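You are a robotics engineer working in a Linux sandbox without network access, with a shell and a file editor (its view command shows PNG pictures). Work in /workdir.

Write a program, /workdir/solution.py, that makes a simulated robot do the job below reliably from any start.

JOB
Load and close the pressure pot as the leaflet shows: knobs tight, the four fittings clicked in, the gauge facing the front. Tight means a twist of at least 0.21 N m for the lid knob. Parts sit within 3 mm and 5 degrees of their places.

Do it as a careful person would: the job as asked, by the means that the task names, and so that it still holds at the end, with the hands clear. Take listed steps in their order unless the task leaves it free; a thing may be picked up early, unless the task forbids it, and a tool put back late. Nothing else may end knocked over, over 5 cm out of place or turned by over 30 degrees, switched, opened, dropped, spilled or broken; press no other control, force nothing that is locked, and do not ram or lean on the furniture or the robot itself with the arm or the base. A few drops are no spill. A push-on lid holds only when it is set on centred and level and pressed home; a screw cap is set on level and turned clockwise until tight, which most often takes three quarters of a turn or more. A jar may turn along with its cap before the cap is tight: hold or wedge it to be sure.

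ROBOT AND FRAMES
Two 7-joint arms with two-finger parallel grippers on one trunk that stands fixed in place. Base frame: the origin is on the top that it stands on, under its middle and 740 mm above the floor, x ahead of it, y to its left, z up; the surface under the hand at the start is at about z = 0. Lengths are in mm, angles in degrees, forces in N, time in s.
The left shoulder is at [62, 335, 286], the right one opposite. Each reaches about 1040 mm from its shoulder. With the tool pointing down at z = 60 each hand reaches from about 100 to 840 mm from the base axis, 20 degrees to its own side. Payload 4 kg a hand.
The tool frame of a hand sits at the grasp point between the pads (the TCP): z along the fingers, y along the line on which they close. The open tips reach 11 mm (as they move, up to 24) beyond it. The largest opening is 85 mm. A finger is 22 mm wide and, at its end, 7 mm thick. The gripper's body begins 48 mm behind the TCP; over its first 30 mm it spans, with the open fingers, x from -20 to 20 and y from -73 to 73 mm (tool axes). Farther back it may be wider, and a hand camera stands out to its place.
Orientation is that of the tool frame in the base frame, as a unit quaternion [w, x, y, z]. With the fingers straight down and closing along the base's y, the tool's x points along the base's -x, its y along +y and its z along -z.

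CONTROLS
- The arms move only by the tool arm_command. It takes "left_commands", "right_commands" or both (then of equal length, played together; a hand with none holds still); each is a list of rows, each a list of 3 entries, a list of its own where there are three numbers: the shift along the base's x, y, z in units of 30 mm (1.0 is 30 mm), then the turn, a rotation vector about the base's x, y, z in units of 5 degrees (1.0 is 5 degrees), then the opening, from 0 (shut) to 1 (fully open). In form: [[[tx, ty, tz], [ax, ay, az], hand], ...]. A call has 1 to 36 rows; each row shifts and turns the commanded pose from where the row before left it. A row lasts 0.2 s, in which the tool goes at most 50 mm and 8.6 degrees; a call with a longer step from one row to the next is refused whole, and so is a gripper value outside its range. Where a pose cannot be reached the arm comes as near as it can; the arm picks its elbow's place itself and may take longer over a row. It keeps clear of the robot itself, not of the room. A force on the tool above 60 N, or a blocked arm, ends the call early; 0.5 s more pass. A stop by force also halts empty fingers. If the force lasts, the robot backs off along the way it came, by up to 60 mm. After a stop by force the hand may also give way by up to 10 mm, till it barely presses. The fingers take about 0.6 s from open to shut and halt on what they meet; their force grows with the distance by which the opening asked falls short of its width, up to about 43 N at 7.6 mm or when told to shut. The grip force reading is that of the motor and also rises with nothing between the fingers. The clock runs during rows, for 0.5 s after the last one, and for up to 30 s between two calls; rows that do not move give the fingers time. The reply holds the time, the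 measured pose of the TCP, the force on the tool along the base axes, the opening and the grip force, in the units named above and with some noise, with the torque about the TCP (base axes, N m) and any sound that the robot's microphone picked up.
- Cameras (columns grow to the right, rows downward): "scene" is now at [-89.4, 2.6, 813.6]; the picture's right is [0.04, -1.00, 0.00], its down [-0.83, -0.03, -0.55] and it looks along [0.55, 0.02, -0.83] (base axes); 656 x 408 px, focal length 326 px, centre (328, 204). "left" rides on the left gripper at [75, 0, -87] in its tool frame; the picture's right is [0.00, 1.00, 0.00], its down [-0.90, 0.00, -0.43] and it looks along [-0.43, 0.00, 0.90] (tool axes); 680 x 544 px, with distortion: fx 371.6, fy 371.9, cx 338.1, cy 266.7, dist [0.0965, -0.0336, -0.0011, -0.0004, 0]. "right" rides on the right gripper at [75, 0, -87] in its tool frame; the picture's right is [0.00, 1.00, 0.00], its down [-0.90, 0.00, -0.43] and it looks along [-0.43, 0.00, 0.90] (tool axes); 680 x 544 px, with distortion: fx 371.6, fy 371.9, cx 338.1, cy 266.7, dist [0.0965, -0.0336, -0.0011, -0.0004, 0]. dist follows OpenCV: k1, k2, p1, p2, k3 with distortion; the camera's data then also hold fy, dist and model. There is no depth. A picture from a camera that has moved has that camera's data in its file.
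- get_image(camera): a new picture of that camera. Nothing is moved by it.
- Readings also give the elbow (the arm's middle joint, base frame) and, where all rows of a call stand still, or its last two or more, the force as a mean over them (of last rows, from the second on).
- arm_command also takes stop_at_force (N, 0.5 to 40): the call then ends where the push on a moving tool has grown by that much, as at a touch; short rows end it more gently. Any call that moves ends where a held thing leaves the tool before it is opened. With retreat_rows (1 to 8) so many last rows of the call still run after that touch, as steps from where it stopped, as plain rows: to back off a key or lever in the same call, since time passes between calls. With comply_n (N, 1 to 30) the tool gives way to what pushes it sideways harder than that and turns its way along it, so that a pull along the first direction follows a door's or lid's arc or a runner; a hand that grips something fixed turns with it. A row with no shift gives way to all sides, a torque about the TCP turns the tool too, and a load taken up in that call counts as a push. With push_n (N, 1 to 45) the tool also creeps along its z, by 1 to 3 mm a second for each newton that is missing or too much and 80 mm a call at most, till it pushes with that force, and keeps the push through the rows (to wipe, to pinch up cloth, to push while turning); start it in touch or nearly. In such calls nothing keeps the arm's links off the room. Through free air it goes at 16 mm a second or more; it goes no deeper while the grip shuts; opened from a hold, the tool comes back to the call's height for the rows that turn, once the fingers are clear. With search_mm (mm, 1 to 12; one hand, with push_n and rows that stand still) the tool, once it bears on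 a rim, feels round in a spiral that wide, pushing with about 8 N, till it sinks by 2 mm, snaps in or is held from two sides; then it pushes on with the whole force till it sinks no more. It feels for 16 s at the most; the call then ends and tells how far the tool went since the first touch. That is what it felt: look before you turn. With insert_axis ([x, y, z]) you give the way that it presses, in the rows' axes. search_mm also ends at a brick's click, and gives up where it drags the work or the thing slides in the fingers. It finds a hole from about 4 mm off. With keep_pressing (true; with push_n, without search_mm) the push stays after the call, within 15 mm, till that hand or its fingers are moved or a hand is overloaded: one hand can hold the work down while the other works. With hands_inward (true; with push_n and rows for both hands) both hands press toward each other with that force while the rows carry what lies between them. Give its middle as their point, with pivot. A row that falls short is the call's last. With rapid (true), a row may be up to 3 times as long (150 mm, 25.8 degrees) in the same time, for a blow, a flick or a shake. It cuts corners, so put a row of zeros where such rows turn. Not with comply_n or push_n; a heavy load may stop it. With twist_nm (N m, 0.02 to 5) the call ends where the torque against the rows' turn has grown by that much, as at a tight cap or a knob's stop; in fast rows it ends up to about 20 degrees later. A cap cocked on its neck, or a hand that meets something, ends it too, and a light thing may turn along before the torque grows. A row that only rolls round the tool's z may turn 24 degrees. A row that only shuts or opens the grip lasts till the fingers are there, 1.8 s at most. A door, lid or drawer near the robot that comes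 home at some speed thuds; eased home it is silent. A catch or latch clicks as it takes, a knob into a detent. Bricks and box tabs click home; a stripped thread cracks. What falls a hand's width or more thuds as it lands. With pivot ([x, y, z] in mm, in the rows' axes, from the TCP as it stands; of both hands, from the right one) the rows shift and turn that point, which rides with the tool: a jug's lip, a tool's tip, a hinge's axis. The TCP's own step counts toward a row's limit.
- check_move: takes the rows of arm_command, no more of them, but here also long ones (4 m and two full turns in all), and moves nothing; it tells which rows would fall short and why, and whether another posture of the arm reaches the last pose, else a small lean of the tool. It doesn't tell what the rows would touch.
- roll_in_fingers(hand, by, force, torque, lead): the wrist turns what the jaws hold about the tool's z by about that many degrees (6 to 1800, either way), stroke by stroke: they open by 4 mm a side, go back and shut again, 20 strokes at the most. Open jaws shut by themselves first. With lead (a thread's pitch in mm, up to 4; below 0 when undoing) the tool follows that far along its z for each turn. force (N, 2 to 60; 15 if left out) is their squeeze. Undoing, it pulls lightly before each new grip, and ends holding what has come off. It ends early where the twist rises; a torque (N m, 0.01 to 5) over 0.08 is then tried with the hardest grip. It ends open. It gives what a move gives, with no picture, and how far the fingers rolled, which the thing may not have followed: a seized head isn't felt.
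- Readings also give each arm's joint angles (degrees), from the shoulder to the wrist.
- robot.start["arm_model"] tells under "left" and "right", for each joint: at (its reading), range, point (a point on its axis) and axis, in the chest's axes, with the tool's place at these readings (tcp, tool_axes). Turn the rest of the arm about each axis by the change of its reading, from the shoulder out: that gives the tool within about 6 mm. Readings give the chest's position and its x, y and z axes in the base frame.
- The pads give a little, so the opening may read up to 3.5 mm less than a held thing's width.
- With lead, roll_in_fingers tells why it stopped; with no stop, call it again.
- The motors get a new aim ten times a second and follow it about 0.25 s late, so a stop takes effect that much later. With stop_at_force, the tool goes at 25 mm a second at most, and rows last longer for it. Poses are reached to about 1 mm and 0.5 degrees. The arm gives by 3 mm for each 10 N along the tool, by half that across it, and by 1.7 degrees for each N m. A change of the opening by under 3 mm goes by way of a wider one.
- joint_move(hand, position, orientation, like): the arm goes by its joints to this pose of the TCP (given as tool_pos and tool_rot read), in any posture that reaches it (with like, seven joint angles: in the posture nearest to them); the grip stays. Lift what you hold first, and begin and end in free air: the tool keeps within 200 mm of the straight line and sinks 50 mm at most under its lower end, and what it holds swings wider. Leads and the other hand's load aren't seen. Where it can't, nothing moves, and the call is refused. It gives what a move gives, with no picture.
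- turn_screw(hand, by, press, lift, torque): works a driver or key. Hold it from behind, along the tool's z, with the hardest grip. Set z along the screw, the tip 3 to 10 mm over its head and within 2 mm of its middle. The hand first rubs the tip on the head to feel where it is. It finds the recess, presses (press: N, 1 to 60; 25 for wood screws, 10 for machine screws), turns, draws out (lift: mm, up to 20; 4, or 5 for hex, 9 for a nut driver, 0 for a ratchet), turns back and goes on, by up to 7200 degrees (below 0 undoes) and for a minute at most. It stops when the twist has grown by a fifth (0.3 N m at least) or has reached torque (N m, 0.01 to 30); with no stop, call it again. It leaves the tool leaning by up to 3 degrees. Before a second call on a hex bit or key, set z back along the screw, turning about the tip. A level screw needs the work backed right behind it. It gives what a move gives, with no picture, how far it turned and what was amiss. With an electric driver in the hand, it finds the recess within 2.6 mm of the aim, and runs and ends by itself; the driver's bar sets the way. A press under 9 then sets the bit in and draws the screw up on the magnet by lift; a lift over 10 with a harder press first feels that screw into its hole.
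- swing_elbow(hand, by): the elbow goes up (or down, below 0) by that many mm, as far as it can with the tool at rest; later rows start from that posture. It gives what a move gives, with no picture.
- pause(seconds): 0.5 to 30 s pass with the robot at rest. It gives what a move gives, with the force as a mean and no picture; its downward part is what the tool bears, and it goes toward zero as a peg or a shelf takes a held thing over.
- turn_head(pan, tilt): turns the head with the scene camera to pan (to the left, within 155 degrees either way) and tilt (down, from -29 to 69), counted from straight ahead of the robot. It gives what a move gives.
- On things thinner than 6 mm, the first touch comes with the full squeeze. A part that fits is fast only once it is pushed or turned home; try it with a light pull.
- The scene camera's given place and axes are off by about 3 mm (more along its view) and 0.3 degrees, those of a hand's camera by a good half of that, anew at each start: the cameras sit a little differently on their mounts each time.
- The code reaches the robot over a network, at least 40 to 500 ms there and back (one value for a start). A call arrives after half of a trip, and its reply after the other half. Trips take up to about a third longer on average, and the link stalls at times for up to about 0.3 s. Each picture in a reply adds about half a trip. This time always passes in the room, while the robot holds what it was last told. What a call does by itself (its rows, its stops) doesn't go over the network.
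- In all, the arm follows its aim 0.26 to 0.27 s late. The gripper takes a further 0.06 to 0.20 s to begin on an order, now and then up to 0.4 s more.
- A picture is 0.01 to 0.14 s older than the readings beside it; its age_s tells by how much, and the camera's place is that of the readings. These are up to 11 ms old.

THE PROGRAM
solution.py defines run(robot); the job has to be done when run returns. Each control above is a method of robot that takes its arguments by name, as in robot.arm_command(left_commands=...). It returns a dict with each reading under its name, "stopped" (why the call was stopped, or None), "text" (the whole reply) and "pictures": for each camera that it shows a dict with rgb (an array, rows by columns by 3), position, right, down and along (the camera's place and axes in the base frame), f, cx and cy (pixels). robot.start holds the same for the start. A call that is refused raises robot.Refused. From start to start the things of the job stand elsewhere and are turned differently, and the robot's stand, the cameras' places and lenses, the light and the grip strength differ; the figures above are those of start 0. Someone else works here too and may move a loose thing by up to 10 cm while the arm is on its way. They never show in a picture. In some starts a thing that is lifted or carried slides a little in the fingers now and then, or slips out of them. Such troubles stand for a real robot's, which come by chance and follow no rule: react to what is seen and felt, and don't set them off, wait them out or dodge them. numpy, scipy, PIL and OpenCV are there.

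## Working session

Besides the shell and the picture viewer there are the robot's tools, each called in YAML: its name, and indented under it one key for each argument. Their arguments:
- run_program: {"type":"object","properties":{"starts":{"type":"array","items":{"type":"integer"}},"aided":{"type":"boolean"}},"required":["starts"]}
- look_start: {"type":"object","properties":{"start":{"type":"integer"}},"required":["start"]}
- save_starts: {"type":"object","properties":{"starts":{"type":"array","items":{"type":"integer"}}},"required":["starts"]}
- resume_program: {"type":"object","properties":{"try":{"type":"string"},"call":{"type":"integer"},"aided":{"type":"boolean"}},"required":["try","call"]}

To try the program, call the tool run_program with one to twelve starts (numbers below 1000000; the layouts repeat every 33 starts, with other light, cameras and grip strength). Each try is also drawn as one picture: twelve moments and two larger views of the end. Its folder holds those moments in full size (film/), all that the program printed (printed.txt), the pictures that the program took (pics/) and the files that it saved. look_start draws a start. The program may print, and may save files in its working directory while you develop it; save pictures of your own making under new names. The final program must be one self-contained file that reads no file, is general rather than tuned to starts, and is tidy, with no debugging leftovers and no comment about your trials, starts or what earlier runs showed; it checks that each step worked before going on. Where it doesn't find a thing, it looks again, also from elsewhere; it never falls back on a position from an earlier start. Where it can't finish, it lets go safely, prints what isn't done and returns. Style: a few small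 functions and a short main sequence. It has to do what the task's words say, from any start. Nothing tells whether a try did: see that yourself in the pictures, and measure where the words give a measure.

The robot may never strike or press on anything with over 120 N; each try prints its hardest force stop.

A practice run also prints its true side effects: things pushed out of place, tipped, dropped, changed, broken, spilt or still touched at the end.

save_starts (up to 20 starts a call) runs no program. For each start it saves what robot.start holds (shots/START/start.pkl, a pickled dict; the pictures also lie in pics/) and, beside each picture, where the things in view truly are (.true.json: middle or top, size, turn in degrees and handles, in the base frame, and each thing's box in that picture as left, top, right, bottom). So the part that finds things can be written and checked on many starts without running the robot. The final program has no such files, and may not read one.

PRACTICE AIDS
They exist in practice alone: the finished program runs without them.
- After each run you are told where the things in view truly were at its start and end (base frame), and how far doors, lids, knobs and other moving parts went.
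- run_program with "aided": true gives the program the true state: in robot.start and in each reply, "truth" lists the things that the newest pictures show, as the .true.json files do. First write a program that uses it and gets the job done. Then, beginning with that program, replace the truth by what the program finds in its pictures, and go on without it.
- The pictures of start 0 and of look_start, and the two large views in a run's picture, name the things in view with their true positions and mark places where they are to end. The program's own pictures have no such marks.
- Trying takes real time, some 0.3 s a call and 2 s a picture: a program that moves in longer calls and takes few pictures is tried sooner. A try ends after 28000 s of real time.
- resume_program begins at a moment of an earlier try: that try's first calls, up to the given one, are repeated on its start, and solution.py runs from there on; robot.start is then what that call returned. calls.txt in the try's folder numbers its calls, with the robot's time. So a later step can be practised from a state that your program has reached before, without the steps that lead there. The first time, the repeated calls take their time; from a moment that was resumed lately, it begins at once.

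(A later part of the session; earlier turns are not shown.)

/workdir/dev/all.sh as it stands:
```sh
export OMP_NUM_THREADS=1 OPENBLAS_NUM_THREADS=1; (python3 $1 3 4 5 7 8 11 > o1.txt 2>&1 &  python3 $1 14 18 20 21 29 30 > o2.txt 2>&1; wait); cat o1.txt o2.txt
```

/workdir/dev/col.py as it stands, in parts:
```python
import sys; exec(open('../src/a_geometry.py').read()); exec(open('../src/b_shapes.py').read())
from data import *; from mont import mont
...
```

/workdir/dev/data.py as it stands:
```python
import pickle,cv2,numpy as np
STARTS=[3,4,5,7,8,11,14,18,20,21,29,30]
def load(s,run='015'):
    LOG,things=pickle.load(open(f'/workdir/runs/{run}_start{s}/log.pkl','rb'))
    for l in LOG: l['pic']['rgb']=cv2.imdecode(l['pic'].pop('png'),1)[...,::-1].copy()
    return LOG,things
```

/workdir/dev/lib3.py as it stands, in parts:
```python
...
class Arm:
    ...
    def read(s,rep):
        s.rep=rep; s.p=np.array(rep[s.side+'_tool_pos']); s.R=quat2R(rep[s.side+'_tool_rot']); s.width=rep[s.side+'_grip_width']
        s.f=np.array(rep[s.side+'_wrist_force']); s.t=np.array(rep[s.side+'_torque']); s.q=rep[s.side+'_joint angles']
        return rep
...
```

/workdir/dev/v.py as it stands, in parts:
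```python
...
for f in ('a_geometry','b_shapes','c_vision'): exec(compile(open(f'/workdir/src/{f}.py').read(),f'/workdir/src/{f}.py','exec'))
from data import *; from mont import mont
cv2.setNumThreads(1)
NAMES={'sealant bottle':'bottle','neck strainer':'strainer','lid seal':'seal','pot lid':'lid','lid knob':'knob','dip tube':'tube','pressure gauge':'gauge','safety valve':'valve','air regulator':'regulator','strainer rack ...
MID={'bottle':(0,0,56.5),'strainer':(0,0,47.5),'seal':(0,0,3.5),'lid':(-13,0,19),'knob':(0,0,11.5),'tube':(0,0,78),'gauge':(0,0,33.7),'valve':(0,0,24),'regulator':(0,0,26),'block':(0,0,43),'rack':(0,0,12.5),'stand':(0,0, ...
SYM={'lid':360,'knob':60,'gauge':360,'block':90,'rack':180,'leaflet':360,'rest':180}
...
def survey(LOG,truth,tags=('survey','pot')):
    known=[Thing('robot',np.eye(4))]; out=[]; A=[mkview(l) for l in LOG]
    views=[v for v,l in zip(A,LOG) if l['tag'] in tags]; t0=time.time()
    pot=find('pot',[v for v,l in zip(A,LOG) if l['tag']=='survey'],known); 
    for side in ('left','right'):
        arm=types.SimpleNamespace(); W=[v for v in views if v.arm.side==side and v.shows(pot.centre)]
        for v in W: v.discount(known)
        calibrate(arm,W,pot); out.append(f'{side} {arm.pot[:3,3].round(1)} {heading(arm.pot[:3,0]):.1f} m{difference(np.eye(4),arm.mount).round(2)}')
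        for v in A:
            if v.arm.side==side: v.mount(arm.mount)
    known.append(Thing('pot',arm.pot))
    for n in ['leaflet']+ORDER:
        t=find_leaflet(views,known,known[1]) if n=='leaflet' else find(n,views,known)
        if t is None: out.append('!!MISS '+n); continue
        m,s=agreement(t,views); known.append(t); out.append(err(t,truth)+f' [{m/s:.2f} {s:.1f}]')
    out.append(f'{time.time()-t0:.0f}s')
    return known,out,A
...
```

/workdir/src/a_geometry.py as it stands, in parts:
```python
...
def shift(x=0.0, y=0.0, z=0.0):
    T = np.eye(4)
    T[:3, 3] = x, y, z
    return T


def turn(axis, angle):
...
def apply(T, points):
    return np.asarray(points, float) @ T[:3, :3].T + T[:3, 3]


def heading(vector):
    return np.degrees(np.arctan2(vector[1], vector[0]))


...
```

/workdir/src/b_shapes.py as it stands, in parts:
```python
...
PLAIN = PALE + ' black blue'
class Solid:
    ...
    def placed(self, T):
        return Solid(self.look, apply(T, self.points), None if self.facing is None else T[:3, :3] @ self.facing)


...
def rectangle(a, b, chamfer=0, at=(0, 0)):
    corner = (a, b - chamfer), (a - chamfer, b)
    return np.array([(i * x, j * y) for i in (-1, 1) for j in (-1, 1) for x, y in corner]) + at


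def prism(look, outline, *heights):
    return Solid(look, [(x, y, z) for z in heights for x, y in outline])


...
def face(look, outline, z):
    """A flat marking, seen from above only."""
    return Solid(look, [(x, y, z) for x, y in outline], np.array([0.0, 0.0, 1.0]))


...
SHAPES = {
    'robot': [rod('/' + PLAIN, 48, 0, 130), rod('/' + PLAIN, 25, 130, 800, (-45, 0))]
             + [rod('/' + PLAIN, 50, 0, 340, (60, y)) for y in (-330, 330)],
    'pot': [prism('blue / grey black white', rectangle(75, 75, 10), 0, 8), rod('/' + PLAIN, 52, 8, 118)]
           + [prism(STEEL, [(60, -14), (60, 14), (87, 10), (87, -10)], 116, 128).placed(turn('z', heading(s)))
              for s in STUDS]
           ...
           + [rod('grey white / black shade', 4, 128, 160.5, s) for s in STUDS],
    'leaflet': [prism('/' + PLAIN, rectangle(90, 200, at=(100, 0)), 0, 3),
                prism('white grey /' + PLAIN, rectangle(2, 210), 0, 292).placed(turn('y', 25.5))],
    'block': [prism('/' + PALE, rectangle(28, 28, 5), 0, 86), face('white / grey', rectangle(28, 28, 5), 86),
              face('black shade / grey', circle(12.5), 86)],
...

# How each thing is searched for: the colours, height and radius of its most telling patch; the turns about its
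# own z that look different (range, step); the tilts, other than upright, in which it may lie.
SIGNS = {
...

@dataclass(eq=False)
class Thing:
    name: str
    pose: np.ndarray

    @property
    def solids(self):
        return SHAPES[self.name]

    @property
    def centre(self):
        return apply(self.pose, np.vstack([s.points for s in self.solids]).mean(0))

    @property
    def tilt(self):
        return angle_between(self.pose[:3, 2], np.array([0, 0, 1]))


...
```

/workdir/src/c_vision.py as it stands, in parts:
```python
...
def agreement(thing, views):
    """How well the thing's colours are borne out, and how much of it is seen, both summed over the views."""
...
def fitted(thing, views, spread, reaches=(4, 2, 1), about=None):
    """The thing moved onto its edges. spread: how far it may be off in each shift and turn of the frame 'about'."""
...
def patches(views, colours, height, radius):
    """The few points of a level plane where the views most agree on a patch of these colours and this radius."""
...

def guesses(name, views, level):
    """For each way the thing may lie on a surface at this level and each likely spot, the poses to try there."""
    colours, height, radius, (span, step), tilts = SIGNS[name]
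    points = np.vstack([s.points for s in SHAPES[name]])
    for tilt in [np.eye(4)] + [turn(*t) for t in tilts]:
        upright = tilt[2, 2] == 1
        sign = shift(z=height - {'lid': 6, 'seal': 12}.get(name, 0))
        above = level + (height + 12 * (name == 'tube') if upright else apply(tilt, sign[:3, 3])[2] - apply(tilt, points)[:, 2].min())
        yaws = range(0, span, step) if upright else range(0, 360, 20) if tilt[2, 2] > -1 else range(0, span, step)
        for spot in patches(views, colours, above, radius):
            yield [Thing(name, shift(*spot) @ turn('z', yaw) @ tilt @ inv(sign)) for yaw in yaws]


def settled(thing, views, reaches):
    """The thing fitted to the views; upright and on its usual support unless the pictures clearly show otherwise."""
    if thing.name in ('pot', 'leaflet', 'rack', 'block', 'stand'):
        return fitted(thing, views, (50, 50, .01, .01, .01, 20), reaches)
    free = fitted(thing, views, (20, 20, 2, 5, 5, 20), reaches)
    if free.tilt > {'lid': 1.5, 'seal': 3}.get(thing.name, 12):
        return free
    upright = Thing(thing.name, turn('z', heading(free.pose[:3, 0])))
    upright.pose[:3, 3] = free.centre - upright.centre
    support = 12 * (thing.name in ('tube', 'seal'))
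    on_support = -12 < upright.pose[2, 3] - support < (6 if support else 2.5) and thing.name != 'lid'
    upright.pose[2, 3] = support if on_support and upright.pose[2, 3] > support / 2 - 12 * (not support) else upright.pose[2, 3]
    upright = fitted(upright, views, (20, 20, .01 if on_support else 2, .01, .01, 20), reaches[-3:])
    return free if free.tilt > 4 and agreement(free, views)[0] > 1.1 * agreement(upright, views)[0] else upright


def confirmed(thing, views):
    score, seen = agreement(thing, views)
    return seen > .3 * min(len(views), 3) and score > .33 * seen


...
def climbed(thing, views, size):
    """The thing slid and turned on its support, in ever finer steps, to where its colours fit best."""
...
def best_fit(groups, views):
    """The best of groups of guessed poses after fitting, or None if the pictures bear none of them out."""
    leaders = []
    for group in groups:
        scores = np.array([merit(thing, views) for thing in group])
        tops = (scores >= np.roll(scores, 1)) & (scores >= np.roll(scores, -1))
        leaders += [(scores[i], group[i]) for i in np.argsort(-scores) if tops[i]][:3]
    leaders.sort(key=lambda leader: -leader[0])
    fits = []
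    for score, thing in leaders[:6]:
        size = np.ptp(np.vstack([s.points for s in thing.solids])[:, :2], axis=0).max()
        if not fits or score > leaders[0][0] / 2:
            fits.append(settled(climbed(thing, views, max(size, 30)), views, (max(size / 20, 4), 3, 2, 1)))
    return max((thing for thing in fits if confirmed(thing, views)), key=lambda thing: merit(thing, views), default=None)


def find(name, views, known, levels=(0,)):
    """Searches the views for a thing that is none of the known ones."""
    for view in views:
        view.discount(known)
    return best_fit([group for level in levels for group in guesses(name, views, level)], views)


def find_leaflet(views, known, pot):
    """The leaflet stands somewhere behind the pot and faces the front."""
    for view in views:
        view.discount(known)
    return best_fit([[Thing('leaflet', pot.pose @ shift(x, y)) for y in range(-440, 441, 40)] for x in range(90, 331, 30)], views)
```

```bash
cd /workdir/dev; python3 - <<'E'
p='../src/b_shapes.py'; s=open(p).read()
a=s.index("    'leaflet': ["); b=s.index("    'block': [")
s=s[:a]+"""    'leaflet': [prism('/' + PLAIN, rectangle(92, 200, at=(102, 0)), 0, 3)]
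               + [solid.placed(turn('y', -60)) for solid in (prism('/' + PLAIN, rectangle(150, 210, at=(152, 0)), -3, 0),
                                                             face('white grey /' + PLAIN, rectangle(50, 210, at=(52, 0)), 0),
                                                             face('blue / black', rectangle(29, 30, at=(52, -100)), .1))],
"""+s[b:]
a=s.index("# How each thing is searched"); b=s.index("@dataclass(eq=False)\nclass Thing")
s=s[:a]+"""# How each thing is searched for: the colours, place and radius of its most telling patch; the turns about its
# own z that look different; the tilts, other than upright, in which it may lie.
SIGNS = {
    'pot': ('black blue', (0, 0, 131), 48, range(0, 360, 10), ()),
    'leaflet': ('blue', (26, -100, 45), 30, range(0, 360, 10), ()),
    'lid': ('blue', (0, 0, 8), 75, range(0, 360, 15), ()),
    'seal': ('red', (0, 0, 5), 66, [0], ()),
    'rack': ('white', (0, 0, 25), 60, range(0, 180, 10), ()),
    'block': ('white', (0, 0, 86), 30, range(0, 90, 15), ()),
    'bottle': ('white', (0, 0, 90), 26, [0], [('y', 90)]),
    'stand': ('black', (0, 0, 6), 32, [0], ()),
    'strainer': ('yellow', (0, 0, 90), 17, [0], [('y', 86)]),
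    'tube': ('orange', (0, 0, 148), 9, [0], [('y', 87)]),
    'regulator': ('green', (0, 0, 43), 13, [0], [('y', 88)]),
    'valve': ('crimson red', (0, 0, 45), 8, [0], [('y', 90)]),
    'gauge': ('black white', (0, 0, 46), 20, range(0, 360, 20), [('y', 83), ('y', -83), ('x', 65), ('x', -65)]),
    'knob': ('black', (0, 0, 17), 17, range(0, 60, 20), [('y', 180), ('y', 65)]),
}
FIXTURES = 'pot', 'leaflet', 'rack', 'block', 'stand'
HOLDER_HEIGHT = {'tube': 12, 'seal': 12, 'lid': 6}


"""+s[b:]
s=s.replace("""    @property
    def centre(self):
        return apply(self.pose, np.vstack([s.points for s in self.solids]).mean(0))
""","""    @property
    def points(self):
        return apply(self.pose, VERTICES[self.name])

    @property
    def centre(self):
        return apply(self.pose, VERTICES[self.name].mean(0))
""")
s=s.replace("\n# How each thing is searched","VERTICES = {name: np.vstack([s.points for s in solids]) for name, solids in SHAPES.items()}\n\n# How each thing is searched")
open(p,'w').write(s)
p='../src/c_vision.py'; s=open(p).read()
a=s.index('def guesses'); b=s.index('def confirmed')
s=s[:a]+'''def guesses(name, views, level):
    """For each way the thing may lie on a surface at this level, and each likely spot, the poses to try there."""
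    colours, sign, radius, yaws, tilts = SIGNS[name]
    rests = [(shift(z=HOLDER_HEIGHT.get(name, 0)), yaws)]
    for tilt in tilts:
        lowest = Thing(name, turn(*tilt)).points[:, 2].min()
        rests.append((shift(z=-lowest) @ turn(*tilt), yaws if tilt[1] == 180 else range(0, 360, 20)))
    for rest, yaws in rests:
        x, y, z = apply(rest, sign)
        for spot in patches(views, colours, level + z, radius):
            yield [Thing(name, shift(*spot[:2], level) @ turn('z', yaw) @ shift(-x, -y) @ rest) for yaw in yaws]


def settled(thing, views, reach=4):
    """The thing fitted to the views; upright and on its usual support unless the pictures clearly show otherwise."""
    reaches = reach, max(reach / 2, 3), 2, 1
    if thing.name in FIXTURES:
        return fitted(thing, views, (50, 50, .01, .01, .01, 20), reaches)
    free = fitted(thing, views, (20, 20, 4, 5, 5, 20), reaches)
    if free.tilt > {'lid': 1.5, 'seal': 3}.get(thing.name, 40):
        return free
    upright = Thing(thing.name, turn('z', heading(free.pose[:3, 0])))
    upright.pose[:3, 3] = apply(free.pose, SIGNS[thing.name][1]) - apply(upright.pose, SIGNS[thing.name][1])
    upright = fitted(upright, views, (20, 20, 4, .01, .01, 20), reaches[1:])
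    for support in (0, 12) if thing.name in HOLDER_HEIGHT else (0,):
        if -5 < upright.pose[2, 3] - support < 2.5:
            upright.pose[2, 3] = support
            upright = fitted(upright, views, (20, 20, .01, .01, .01, 20), reaches[1:])
    return free if free.tilt > 4 and agreement(free, views)[0] > 1.1 * agreement(upright, views)[0] else upright


'''+s[b:]
s=s.replace("        size = np.ptp(np.vstack([s.points for s in thing.solids])[:, :2], axis=0).max()\n","        size = np.clip(np.ptp(VERTICES[thing.name][:, :2], axis=0).max(), 30, 200)\n")
s=s.replace("settled(climbed(thing, views, max(size, 30)), views, (max(size / 20, 4), 3, 2, 1))","settled(climbed(thing, views, size), views, max(size / 20, 4))")
s=s[:s.index('def find_leaflet')]
open(p,'w').write(s)
s=open('v.py').read().replace("t=find_leaflet(views,known,known[1]) if n=='leaflet' else find(n,views,known)","t=find(n,views,known)").replace("'leaflet':(96,0,133)","'leaflet':(98,0,133)").replace("from data import *","np.set_printoptions(suppress=True,linewidth=200)\nfrom data import *")
open('v.py','w').write(s)
E
cat > filt.py <<'E'
import sys
for l in sys.stdin:
    p=l.strip().split(' | ')
    try: print(' | '.join([p[0].split()[0]]+[x for x in p[2:-1] if '!!' in x or float(x.split('[')[1].split()[0])<.45 or max(abs(float(v)) for v in x.replace('!!','').split()[1].split(','))>2.5]+p[-1:]))
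    except Exception: print(l.strip())
E
bash all.sh v.py | python3 filt.py
```

```text
3 | !!MISS leaflet | !!bottle 86.2,-303.6,-27.0 t87/0 [0.62 9.8] | valve -0.1,0.5,-0.0 [0.42 9.3] | 76s
4 | !!MISS leaflet | lid -0.4,-0.7,-3.7 y-0 t6/6 [0.79 7.7] | !!bottle 59.6,-305.7,-31.5 t92/0 [0.65 10.0] | 52s
5 | !!MISS leaflet | 49s
7 | !!MISS leaflet | !!bottle 370.9,351.4,-30.5 t91/0 [0.51 8.3] | 57s
8 | !!MISS leaflet | !!bottle 124.4,-243.5,-31.2 t85/0 [0.64 9.6] | !!MISS stand | !!MISS tube | !!gauge -1.4,-0.1,-3.4 y10 t79/69 [0.43 10.0] | 57s
11 | !!MISS leaflet | tube 1.4,-1.4,0.0 [0.43 4.5] | 53s
14 | !!MISS leaflet | !!bottle -90.1,-168.6,-29.5 t90/0 [0.62 9.7] | 61s
18 | !!MISS leaflet | 58s
20 | !!MISS leaflet | !!bottle 69.9,-221.5,-31.5 t86/0 [0.62 10.0] | 52s
21 | !!MISS leaflet | !!rack -473.3,-577.4,-0.5 y-85 [0.67 3.5] | !!bottle -155.9,-240.1,-29.2 t86/0 [0.70 9.9] | gauge 0.2,0.5,-0.3 y0 [0.44 7.8] | 58s
29 | !!MISS leaflet | 47s
30 | !!MISS leaflet | lid 0.5,1.3,-2.6 y0 t9/8 [0.75 6.4] | 61s
```

```bash
cd /workdir; ls; ls src dev; wc -l src/*; cat src/a_geometry.py src/b_shapes.py
```

```text
dev
pics
runs
shots
solution.py
src
start0
dev:
all.sh
cam.py
col.pkl
col.py
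col2.py
col3.py
data.py
filt.py
fitcal.py
fitparts.py
fitpot.py
gfit.py
known11.pkl
known14.pkl
known18.pkl
known20.pkl
known21.pkl
known29.pkl
known3.pkl
known30.pkl
known4.pkl
known5.pkl
known7.pkl
known8.pkl
lib0.py
lib1.py
lib2.py
lib3.py
m0.png
m1.png
m2.png
mont.py
o1.txt
o2.txt
ov.py
ov2.py
side.py
t1.py
t2.py
t3.py
t4.py
tr.py
tri.py
v.png
v.py

src:
a_geometry.py
b_shapes.py
c_vision.py
   59 src/a_geometry.py
  154 src/b_shapes.py
  285 src/c_vision.py
  498 total
"""Loads and closes the pressure pot. Lengths in mm, angles in degrees, poses as 4x4 matrices in the base frame."""
import itertools
from dataclasses import dataclass, field

import cv2
import numpy as np
from scipy.optimize import least_squares
from scipy.spatial import ConvexHull
from scipy.spatial.transform import Rotation

inv, norm = np.linalg.inv, np.linalg.norm


# ---------------------------------------------------------------- poses

def shift(x=0.0, y=0.0, z=0.0):
    T = np.eye(4)
    T[:3, 3] = x, y, z
    return T


def turn(axis, angle):
    i, j = {'x': (1, 2), 'y': (2, 0), 'z': (0, 1)}[axis]
    T = np.eye(4)
    T[i, i] = T[j, j] = np.cos(np.radians(angle))
    T[j, i] = np.sin(np.radians(angle))
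    T[i, j] = -T[j, i]
    return T


def motion(step):
    """The pose for a shift (first three numbers) and a rotation vector (last three)."""
    T = shift(*step[:3])
    T[:3, :3] = cv2.Rodrigues(np.radians(np.asarray(step[3:], float)))[0]
    return T


def difference(a, b):
    """The shift and the rotation vector, in base axes, that take pose a to pose b."""
    return np.r_[b[:3, 3] - a[:3, 3], Rotation.from_matrix(b[:3, :3] @ a[:3, :3].T).as_rotvec(degrees=True)]


def nudged(T, step):
    """Pose T shifted and turned about its own origin, in base axes."""
    return shift(*T[:3, 3]) @ motion(step) @ shift(*-T[:3, 3]) @ T


def apply(T, points):
    return np.asarray(points, float) @ T[:3, :3].T + T[:3, 3]


def heading(vector):
    return np.degrees(np.arctan2(vector[1], vector[0]))


def angle_between(a, b):
    return np.degrees(np.arccos(np.clip(a @ b / norm(a) / norm(b), -1, 1)))


# ---------------------------------------------------------------- shapes

COLOURS = 'unseen blue green crimson red orange yellow brass wood black white grey shade table'.split()
PALE = ' white grey shade table'
PLAIN = PALE + ' black blue'


class Solid:
    """A convex piece of a thing. Its look is 'expected colours / tolerated colours'."""

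    def __init__(self, look, points, facing=None):
        self.look, self.points, self.facing = look, np.array(points, float), facing
        expected, tolerated = (part.split() for part in look.split('/'))
        self.match = np.array([0] + [1 if c in expected else 0 if c in tolerated else -1 for c in COLOURS[1:]])

    def placed(self, T):
        return Solid(self.look, apply(T, self.points), None if self.facing is None else T[:3, :3] @ self.facing)


def circle(r, at=(0, 0), n=32):
    a = np.linspace(0, 2 * np.pi, n, endpoint=False)
    return np.c_[r * np.cos(a), r * np.sin(a)] + at


def rectangle(a, b, chamfer=0, at=(0, 0)):
    corner = (a, b - chamfer), (a - chamfer, b)
    return np.array([(i * x, j * y) for i in (-1, 1) for j in (-1, 1) for x, y in corner]) + at


def prism(look, outline, *heights):
    return Solid(look, [(x, y, z) for z in heights for x, y in outline])


def lathe(look, *profile, at=(0, 0)):
    return Solid(look, [(x, y, z) for z, r in profile for x, y in circle(r, at)])


def rod(look, r, bottom, top, at=(0, 0)):
    return lathe(look, (bottom, r), (top, r), at=at)


def cap(look, r, bottom, top, chamfer):
    return lathe(look, (bottom, r), (top - chamfer, r), (top, r - chamfer))


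def stem(r):
    return lathe(BRASS + ' shade', (0, r - 1.2), (1.5, r), (12, r))


def face(look, outline, z):
    """A flat marking, seen from above only."""
    return Solid(look, [(x, y, z) for x, y in outline], np.array([0.0, 0.0, 1.0]))


STUDS = [78 * turn('z', a)[:2, 0] for a in (180, 70, -70)]
SOCKETS = {'regulator': (-23, 32.8), 'valve': (-23, -32.8), 'gauge': (40, 0)}
DIAL = shift(z=46) @ turn('y', -90)
LOBES = circle(16.5 + 1.5 * np.cos(np.linspace(0, 12 * np.pi, 48, endpoint=False)), n=48)
STEEL, BRASS, HOLE = 'grey white /', 'brass yellow / wood orange black', '/ wood brass yellow' + PLAIN

# The front of the pot and of the lid, and the face of the gauge, look along their own -x.
SHAPES = {
    'robot': [rod('/' + PLAIN, 48, 0, 130), rod('/' + PLAIN, 25, 130, 800, (-45, 0))]
             + [rod('/' + PLAIN, 50, 0, 340, (60, y)) for y in (-330, 330)],
    'pot': [prism('blue / grey black white', rectangle(75, 75, 10), 0, 8), rod('/' + PLAIN, 52, 8, 118)]
           + [prism(STEEL, [(60, -14), (60, 14), (87, 10), (87, -10)], 116, 128).placed(turn('z', heading(s)))
              for s in STUDS]
           + [rod(STEEL, 65.6, 118, 128), rod('white grey /', 52, 128, 131.5), face('black blue / grey', circle(48), 131.5)]
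           + [rod('grey white / black shade', 4, 128, 160.5, s) for s in STUDS],
    'leaflet': [prism('/' + PLAIN, rectangle(92, 200, at=(102, 0)), 0, 3)]
               + [solid.placed(turn('y', -60)) for solid in (prism('/' + PLAIN, rectangle(150, 210, at=(152, 0)), -3, 0),
                                                             face('white grey /' + PLAIN, rectangle(50, 210, at=(52, 0)), 0),
                                                             face('blue / black', rectangle(29, 30, at=(52, -100)), .1))],
    'block': [prism('/' + PALE, rectangle(28, 28, 5), 0, 86), face('white / grey', rectangle(28, 28, 5), 86),
              face('black shade / grey', circle(12.5), 86)],
    'rack': [prism('/' + PALE, rectangle(88, 28, 7), 0, 25), face('white / grey', rectangle(88, 28, 7), 25)],
    'stand': [rod('black / grey', 32, 0, 6), rod('/' + PALE, 8, 6, 140)],
    'bottle': [rod('/ orange brass yellow wood' + PALE, 28, 0, 70), lathe('white / grey table shade', (70, 28), (81, 28), (95, 16)),
               rod('white / grey table shade', 16, 95, 113), face('black grey shade /', circle(13), 113)],
    'strainer': [rod('black shade grey / blue', 11.5, 0, 83), rod('yellow / brass wood', 16.6, 83, 95),
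                 face('/ black yellow brass wood', circle(12), 95)],
    'seal': [prism('red / orange crimson', [r * turn('z', a + b)[:2, 0] for r in (53, 63) for b in (0, 7.5, 15)], 0, 7)
             for a in range(0, 360, 15)],
    'lid': [prism('blue / white grey', np.vstack([circle(66, n=48)] + [circle(13, s) for s in STUDS]), 0, 8)]
           + [face(HOLE, circle(5, s), 8) for s in STUDS]
           + [rod(BRASS + ' grey shade', r, 8, 22, at) for r, at in zip((10.5, 11, 10), SOCKETS.values())]
           + [rod('grey white / blue black', 13, 8, 38)],
    'knob': [rod(HOLE, 9, 0, 9),
             Solid('black / grey wood', [(s * x, s * y, z) for z, s in ((9, .85), (11, 1), (20, 1), (23, .85)) for x, y in LOBES])],
    'tube': [rod('/ blue' + PALE, 3, 0, 128), rod(BRASS, 9.5, 128, 136), cap('orange / red brass wood black', 8, 136, 156, 1.5)],
    'regulator': [stem(4.5), rod('shade grey /' + PLAIN, 11, 12, 32), cap('green / black', 12.8, 32, 52, 2)],
    'valve': [stem(5.5), rod(BRASS, 10, 12, 40), cap('crimson red / black', 7.7, 40, 48, 1)],
    'gauge': [stem(3.5), prism(BRASS, rectangle(7, 7), 12, 25),
              rod('black / grey', 21.5, -11, 11).placed(DIAL), face('white grey / table shade', circle(18.5), 11).placed(DIAL)],
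}
VERTICES = {name: np.vstack([s.points for s in solids]) for name, solids in SHAPES.items()}

# How each thing is searched for: the colours, place and radius of its most telling patch; the turns about its
# own z that look different; the tilts, other than upright, in which it may lie.
SIGNS = {
    'pot': ('black blue', (0, 0, 131), 48, range(0, 360, 10), ()),
    'leaflet': ('blue', (26, -100, 45), 30, range(0, 360, 10), ()),
    'lid': ('blue', (0, 0, 8), 75, range(0, 360, 15), ()),
    'seal': ('red', (0, 0, 5), 66, [0], ()),
    'rack': ('white', (0, 0, 25), 60, range(0, 180, 10), ()),
    'block': ('white', (0, 0, 86), 30, range(0, 90, 15), ()),
    'bottle': ('white', (0, 0, 90), 26, [0], [('y', 90)]),
    'stand': ('black', (0, 0, 6), 32, [0], ()),
    'strainer': ('yellow', (0, 0, 90), 17, [0], [('y', 86)]),
    'tube': ('orange', (0, 0, 148), 9, [0], [('y', 87)]),
    'regulator': ('green', (0, 0, 43), 13, [0], [('y', 88)]),
    'valve': ('crimson red', (0, 0, 45), 8, [0], [('y', 90)]),
    'gauge': ('black white', (0, 0, 46), 20, range(0, 360, 20), [('y', 83), ('y', -83), ('x', 65), ('x', -65)]),
    'knob': ('black', (0, 0, 17), 17, range(0, 60, 20), [('y', 180), ('y', 65)]),
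}
FIXTURES = 'pot', 'leaflet', 'rack', 'block', 'stand'
HOLDER_HEIGHT = {'tube': 12, 'seal': 12, 'lid': 6}


@dataclass(eq=False)
class Thing:
    name: str
    pose: np.ndarray

    @property
    def solids(self):
        return SHAPES[self.name]

    @property
    def points(self):
        return apply(self.pose, VERTICES[self.name])

    @property
    def centre(self):
        return apply(self.pose, VERTICES[self.name].mean(0))

    @property
    def tilt(self):
        return angle_between(self.pose[:3, 2], np.array([0, 0, 1]))


def tip_reach(width):
    """How far the finger tips stand beyond the TCP at this opening."""
    return np.sqrt(57.15 ** 2 - (min(width, 85) / 2 - 6) ** 2) - 33


def finger_boxes(width):
    """Boxes (x0, x1, y0, y1, z0, z1 in the tool frame) round both fingers, the links and the palm."""
    y, z = width / 2, tip_reach(width)
    half = [(-11, 11, y, y + 7, z - 38, z), (-11, 11, y, y + 13, z - 38, z - 7), (-19, 19, y, y + 27, z - 56, z - 34),
            (-19, 19, min(y, 20), min(y + 45, 73), -48, min(z - 48, -30))]
    return half + [(a, b, -d, -c, e, f) for a, b, c, d, e, f in half] + [(-20, 20, -62 - y / 4, 62 + y / 4, -92, -48)]
```

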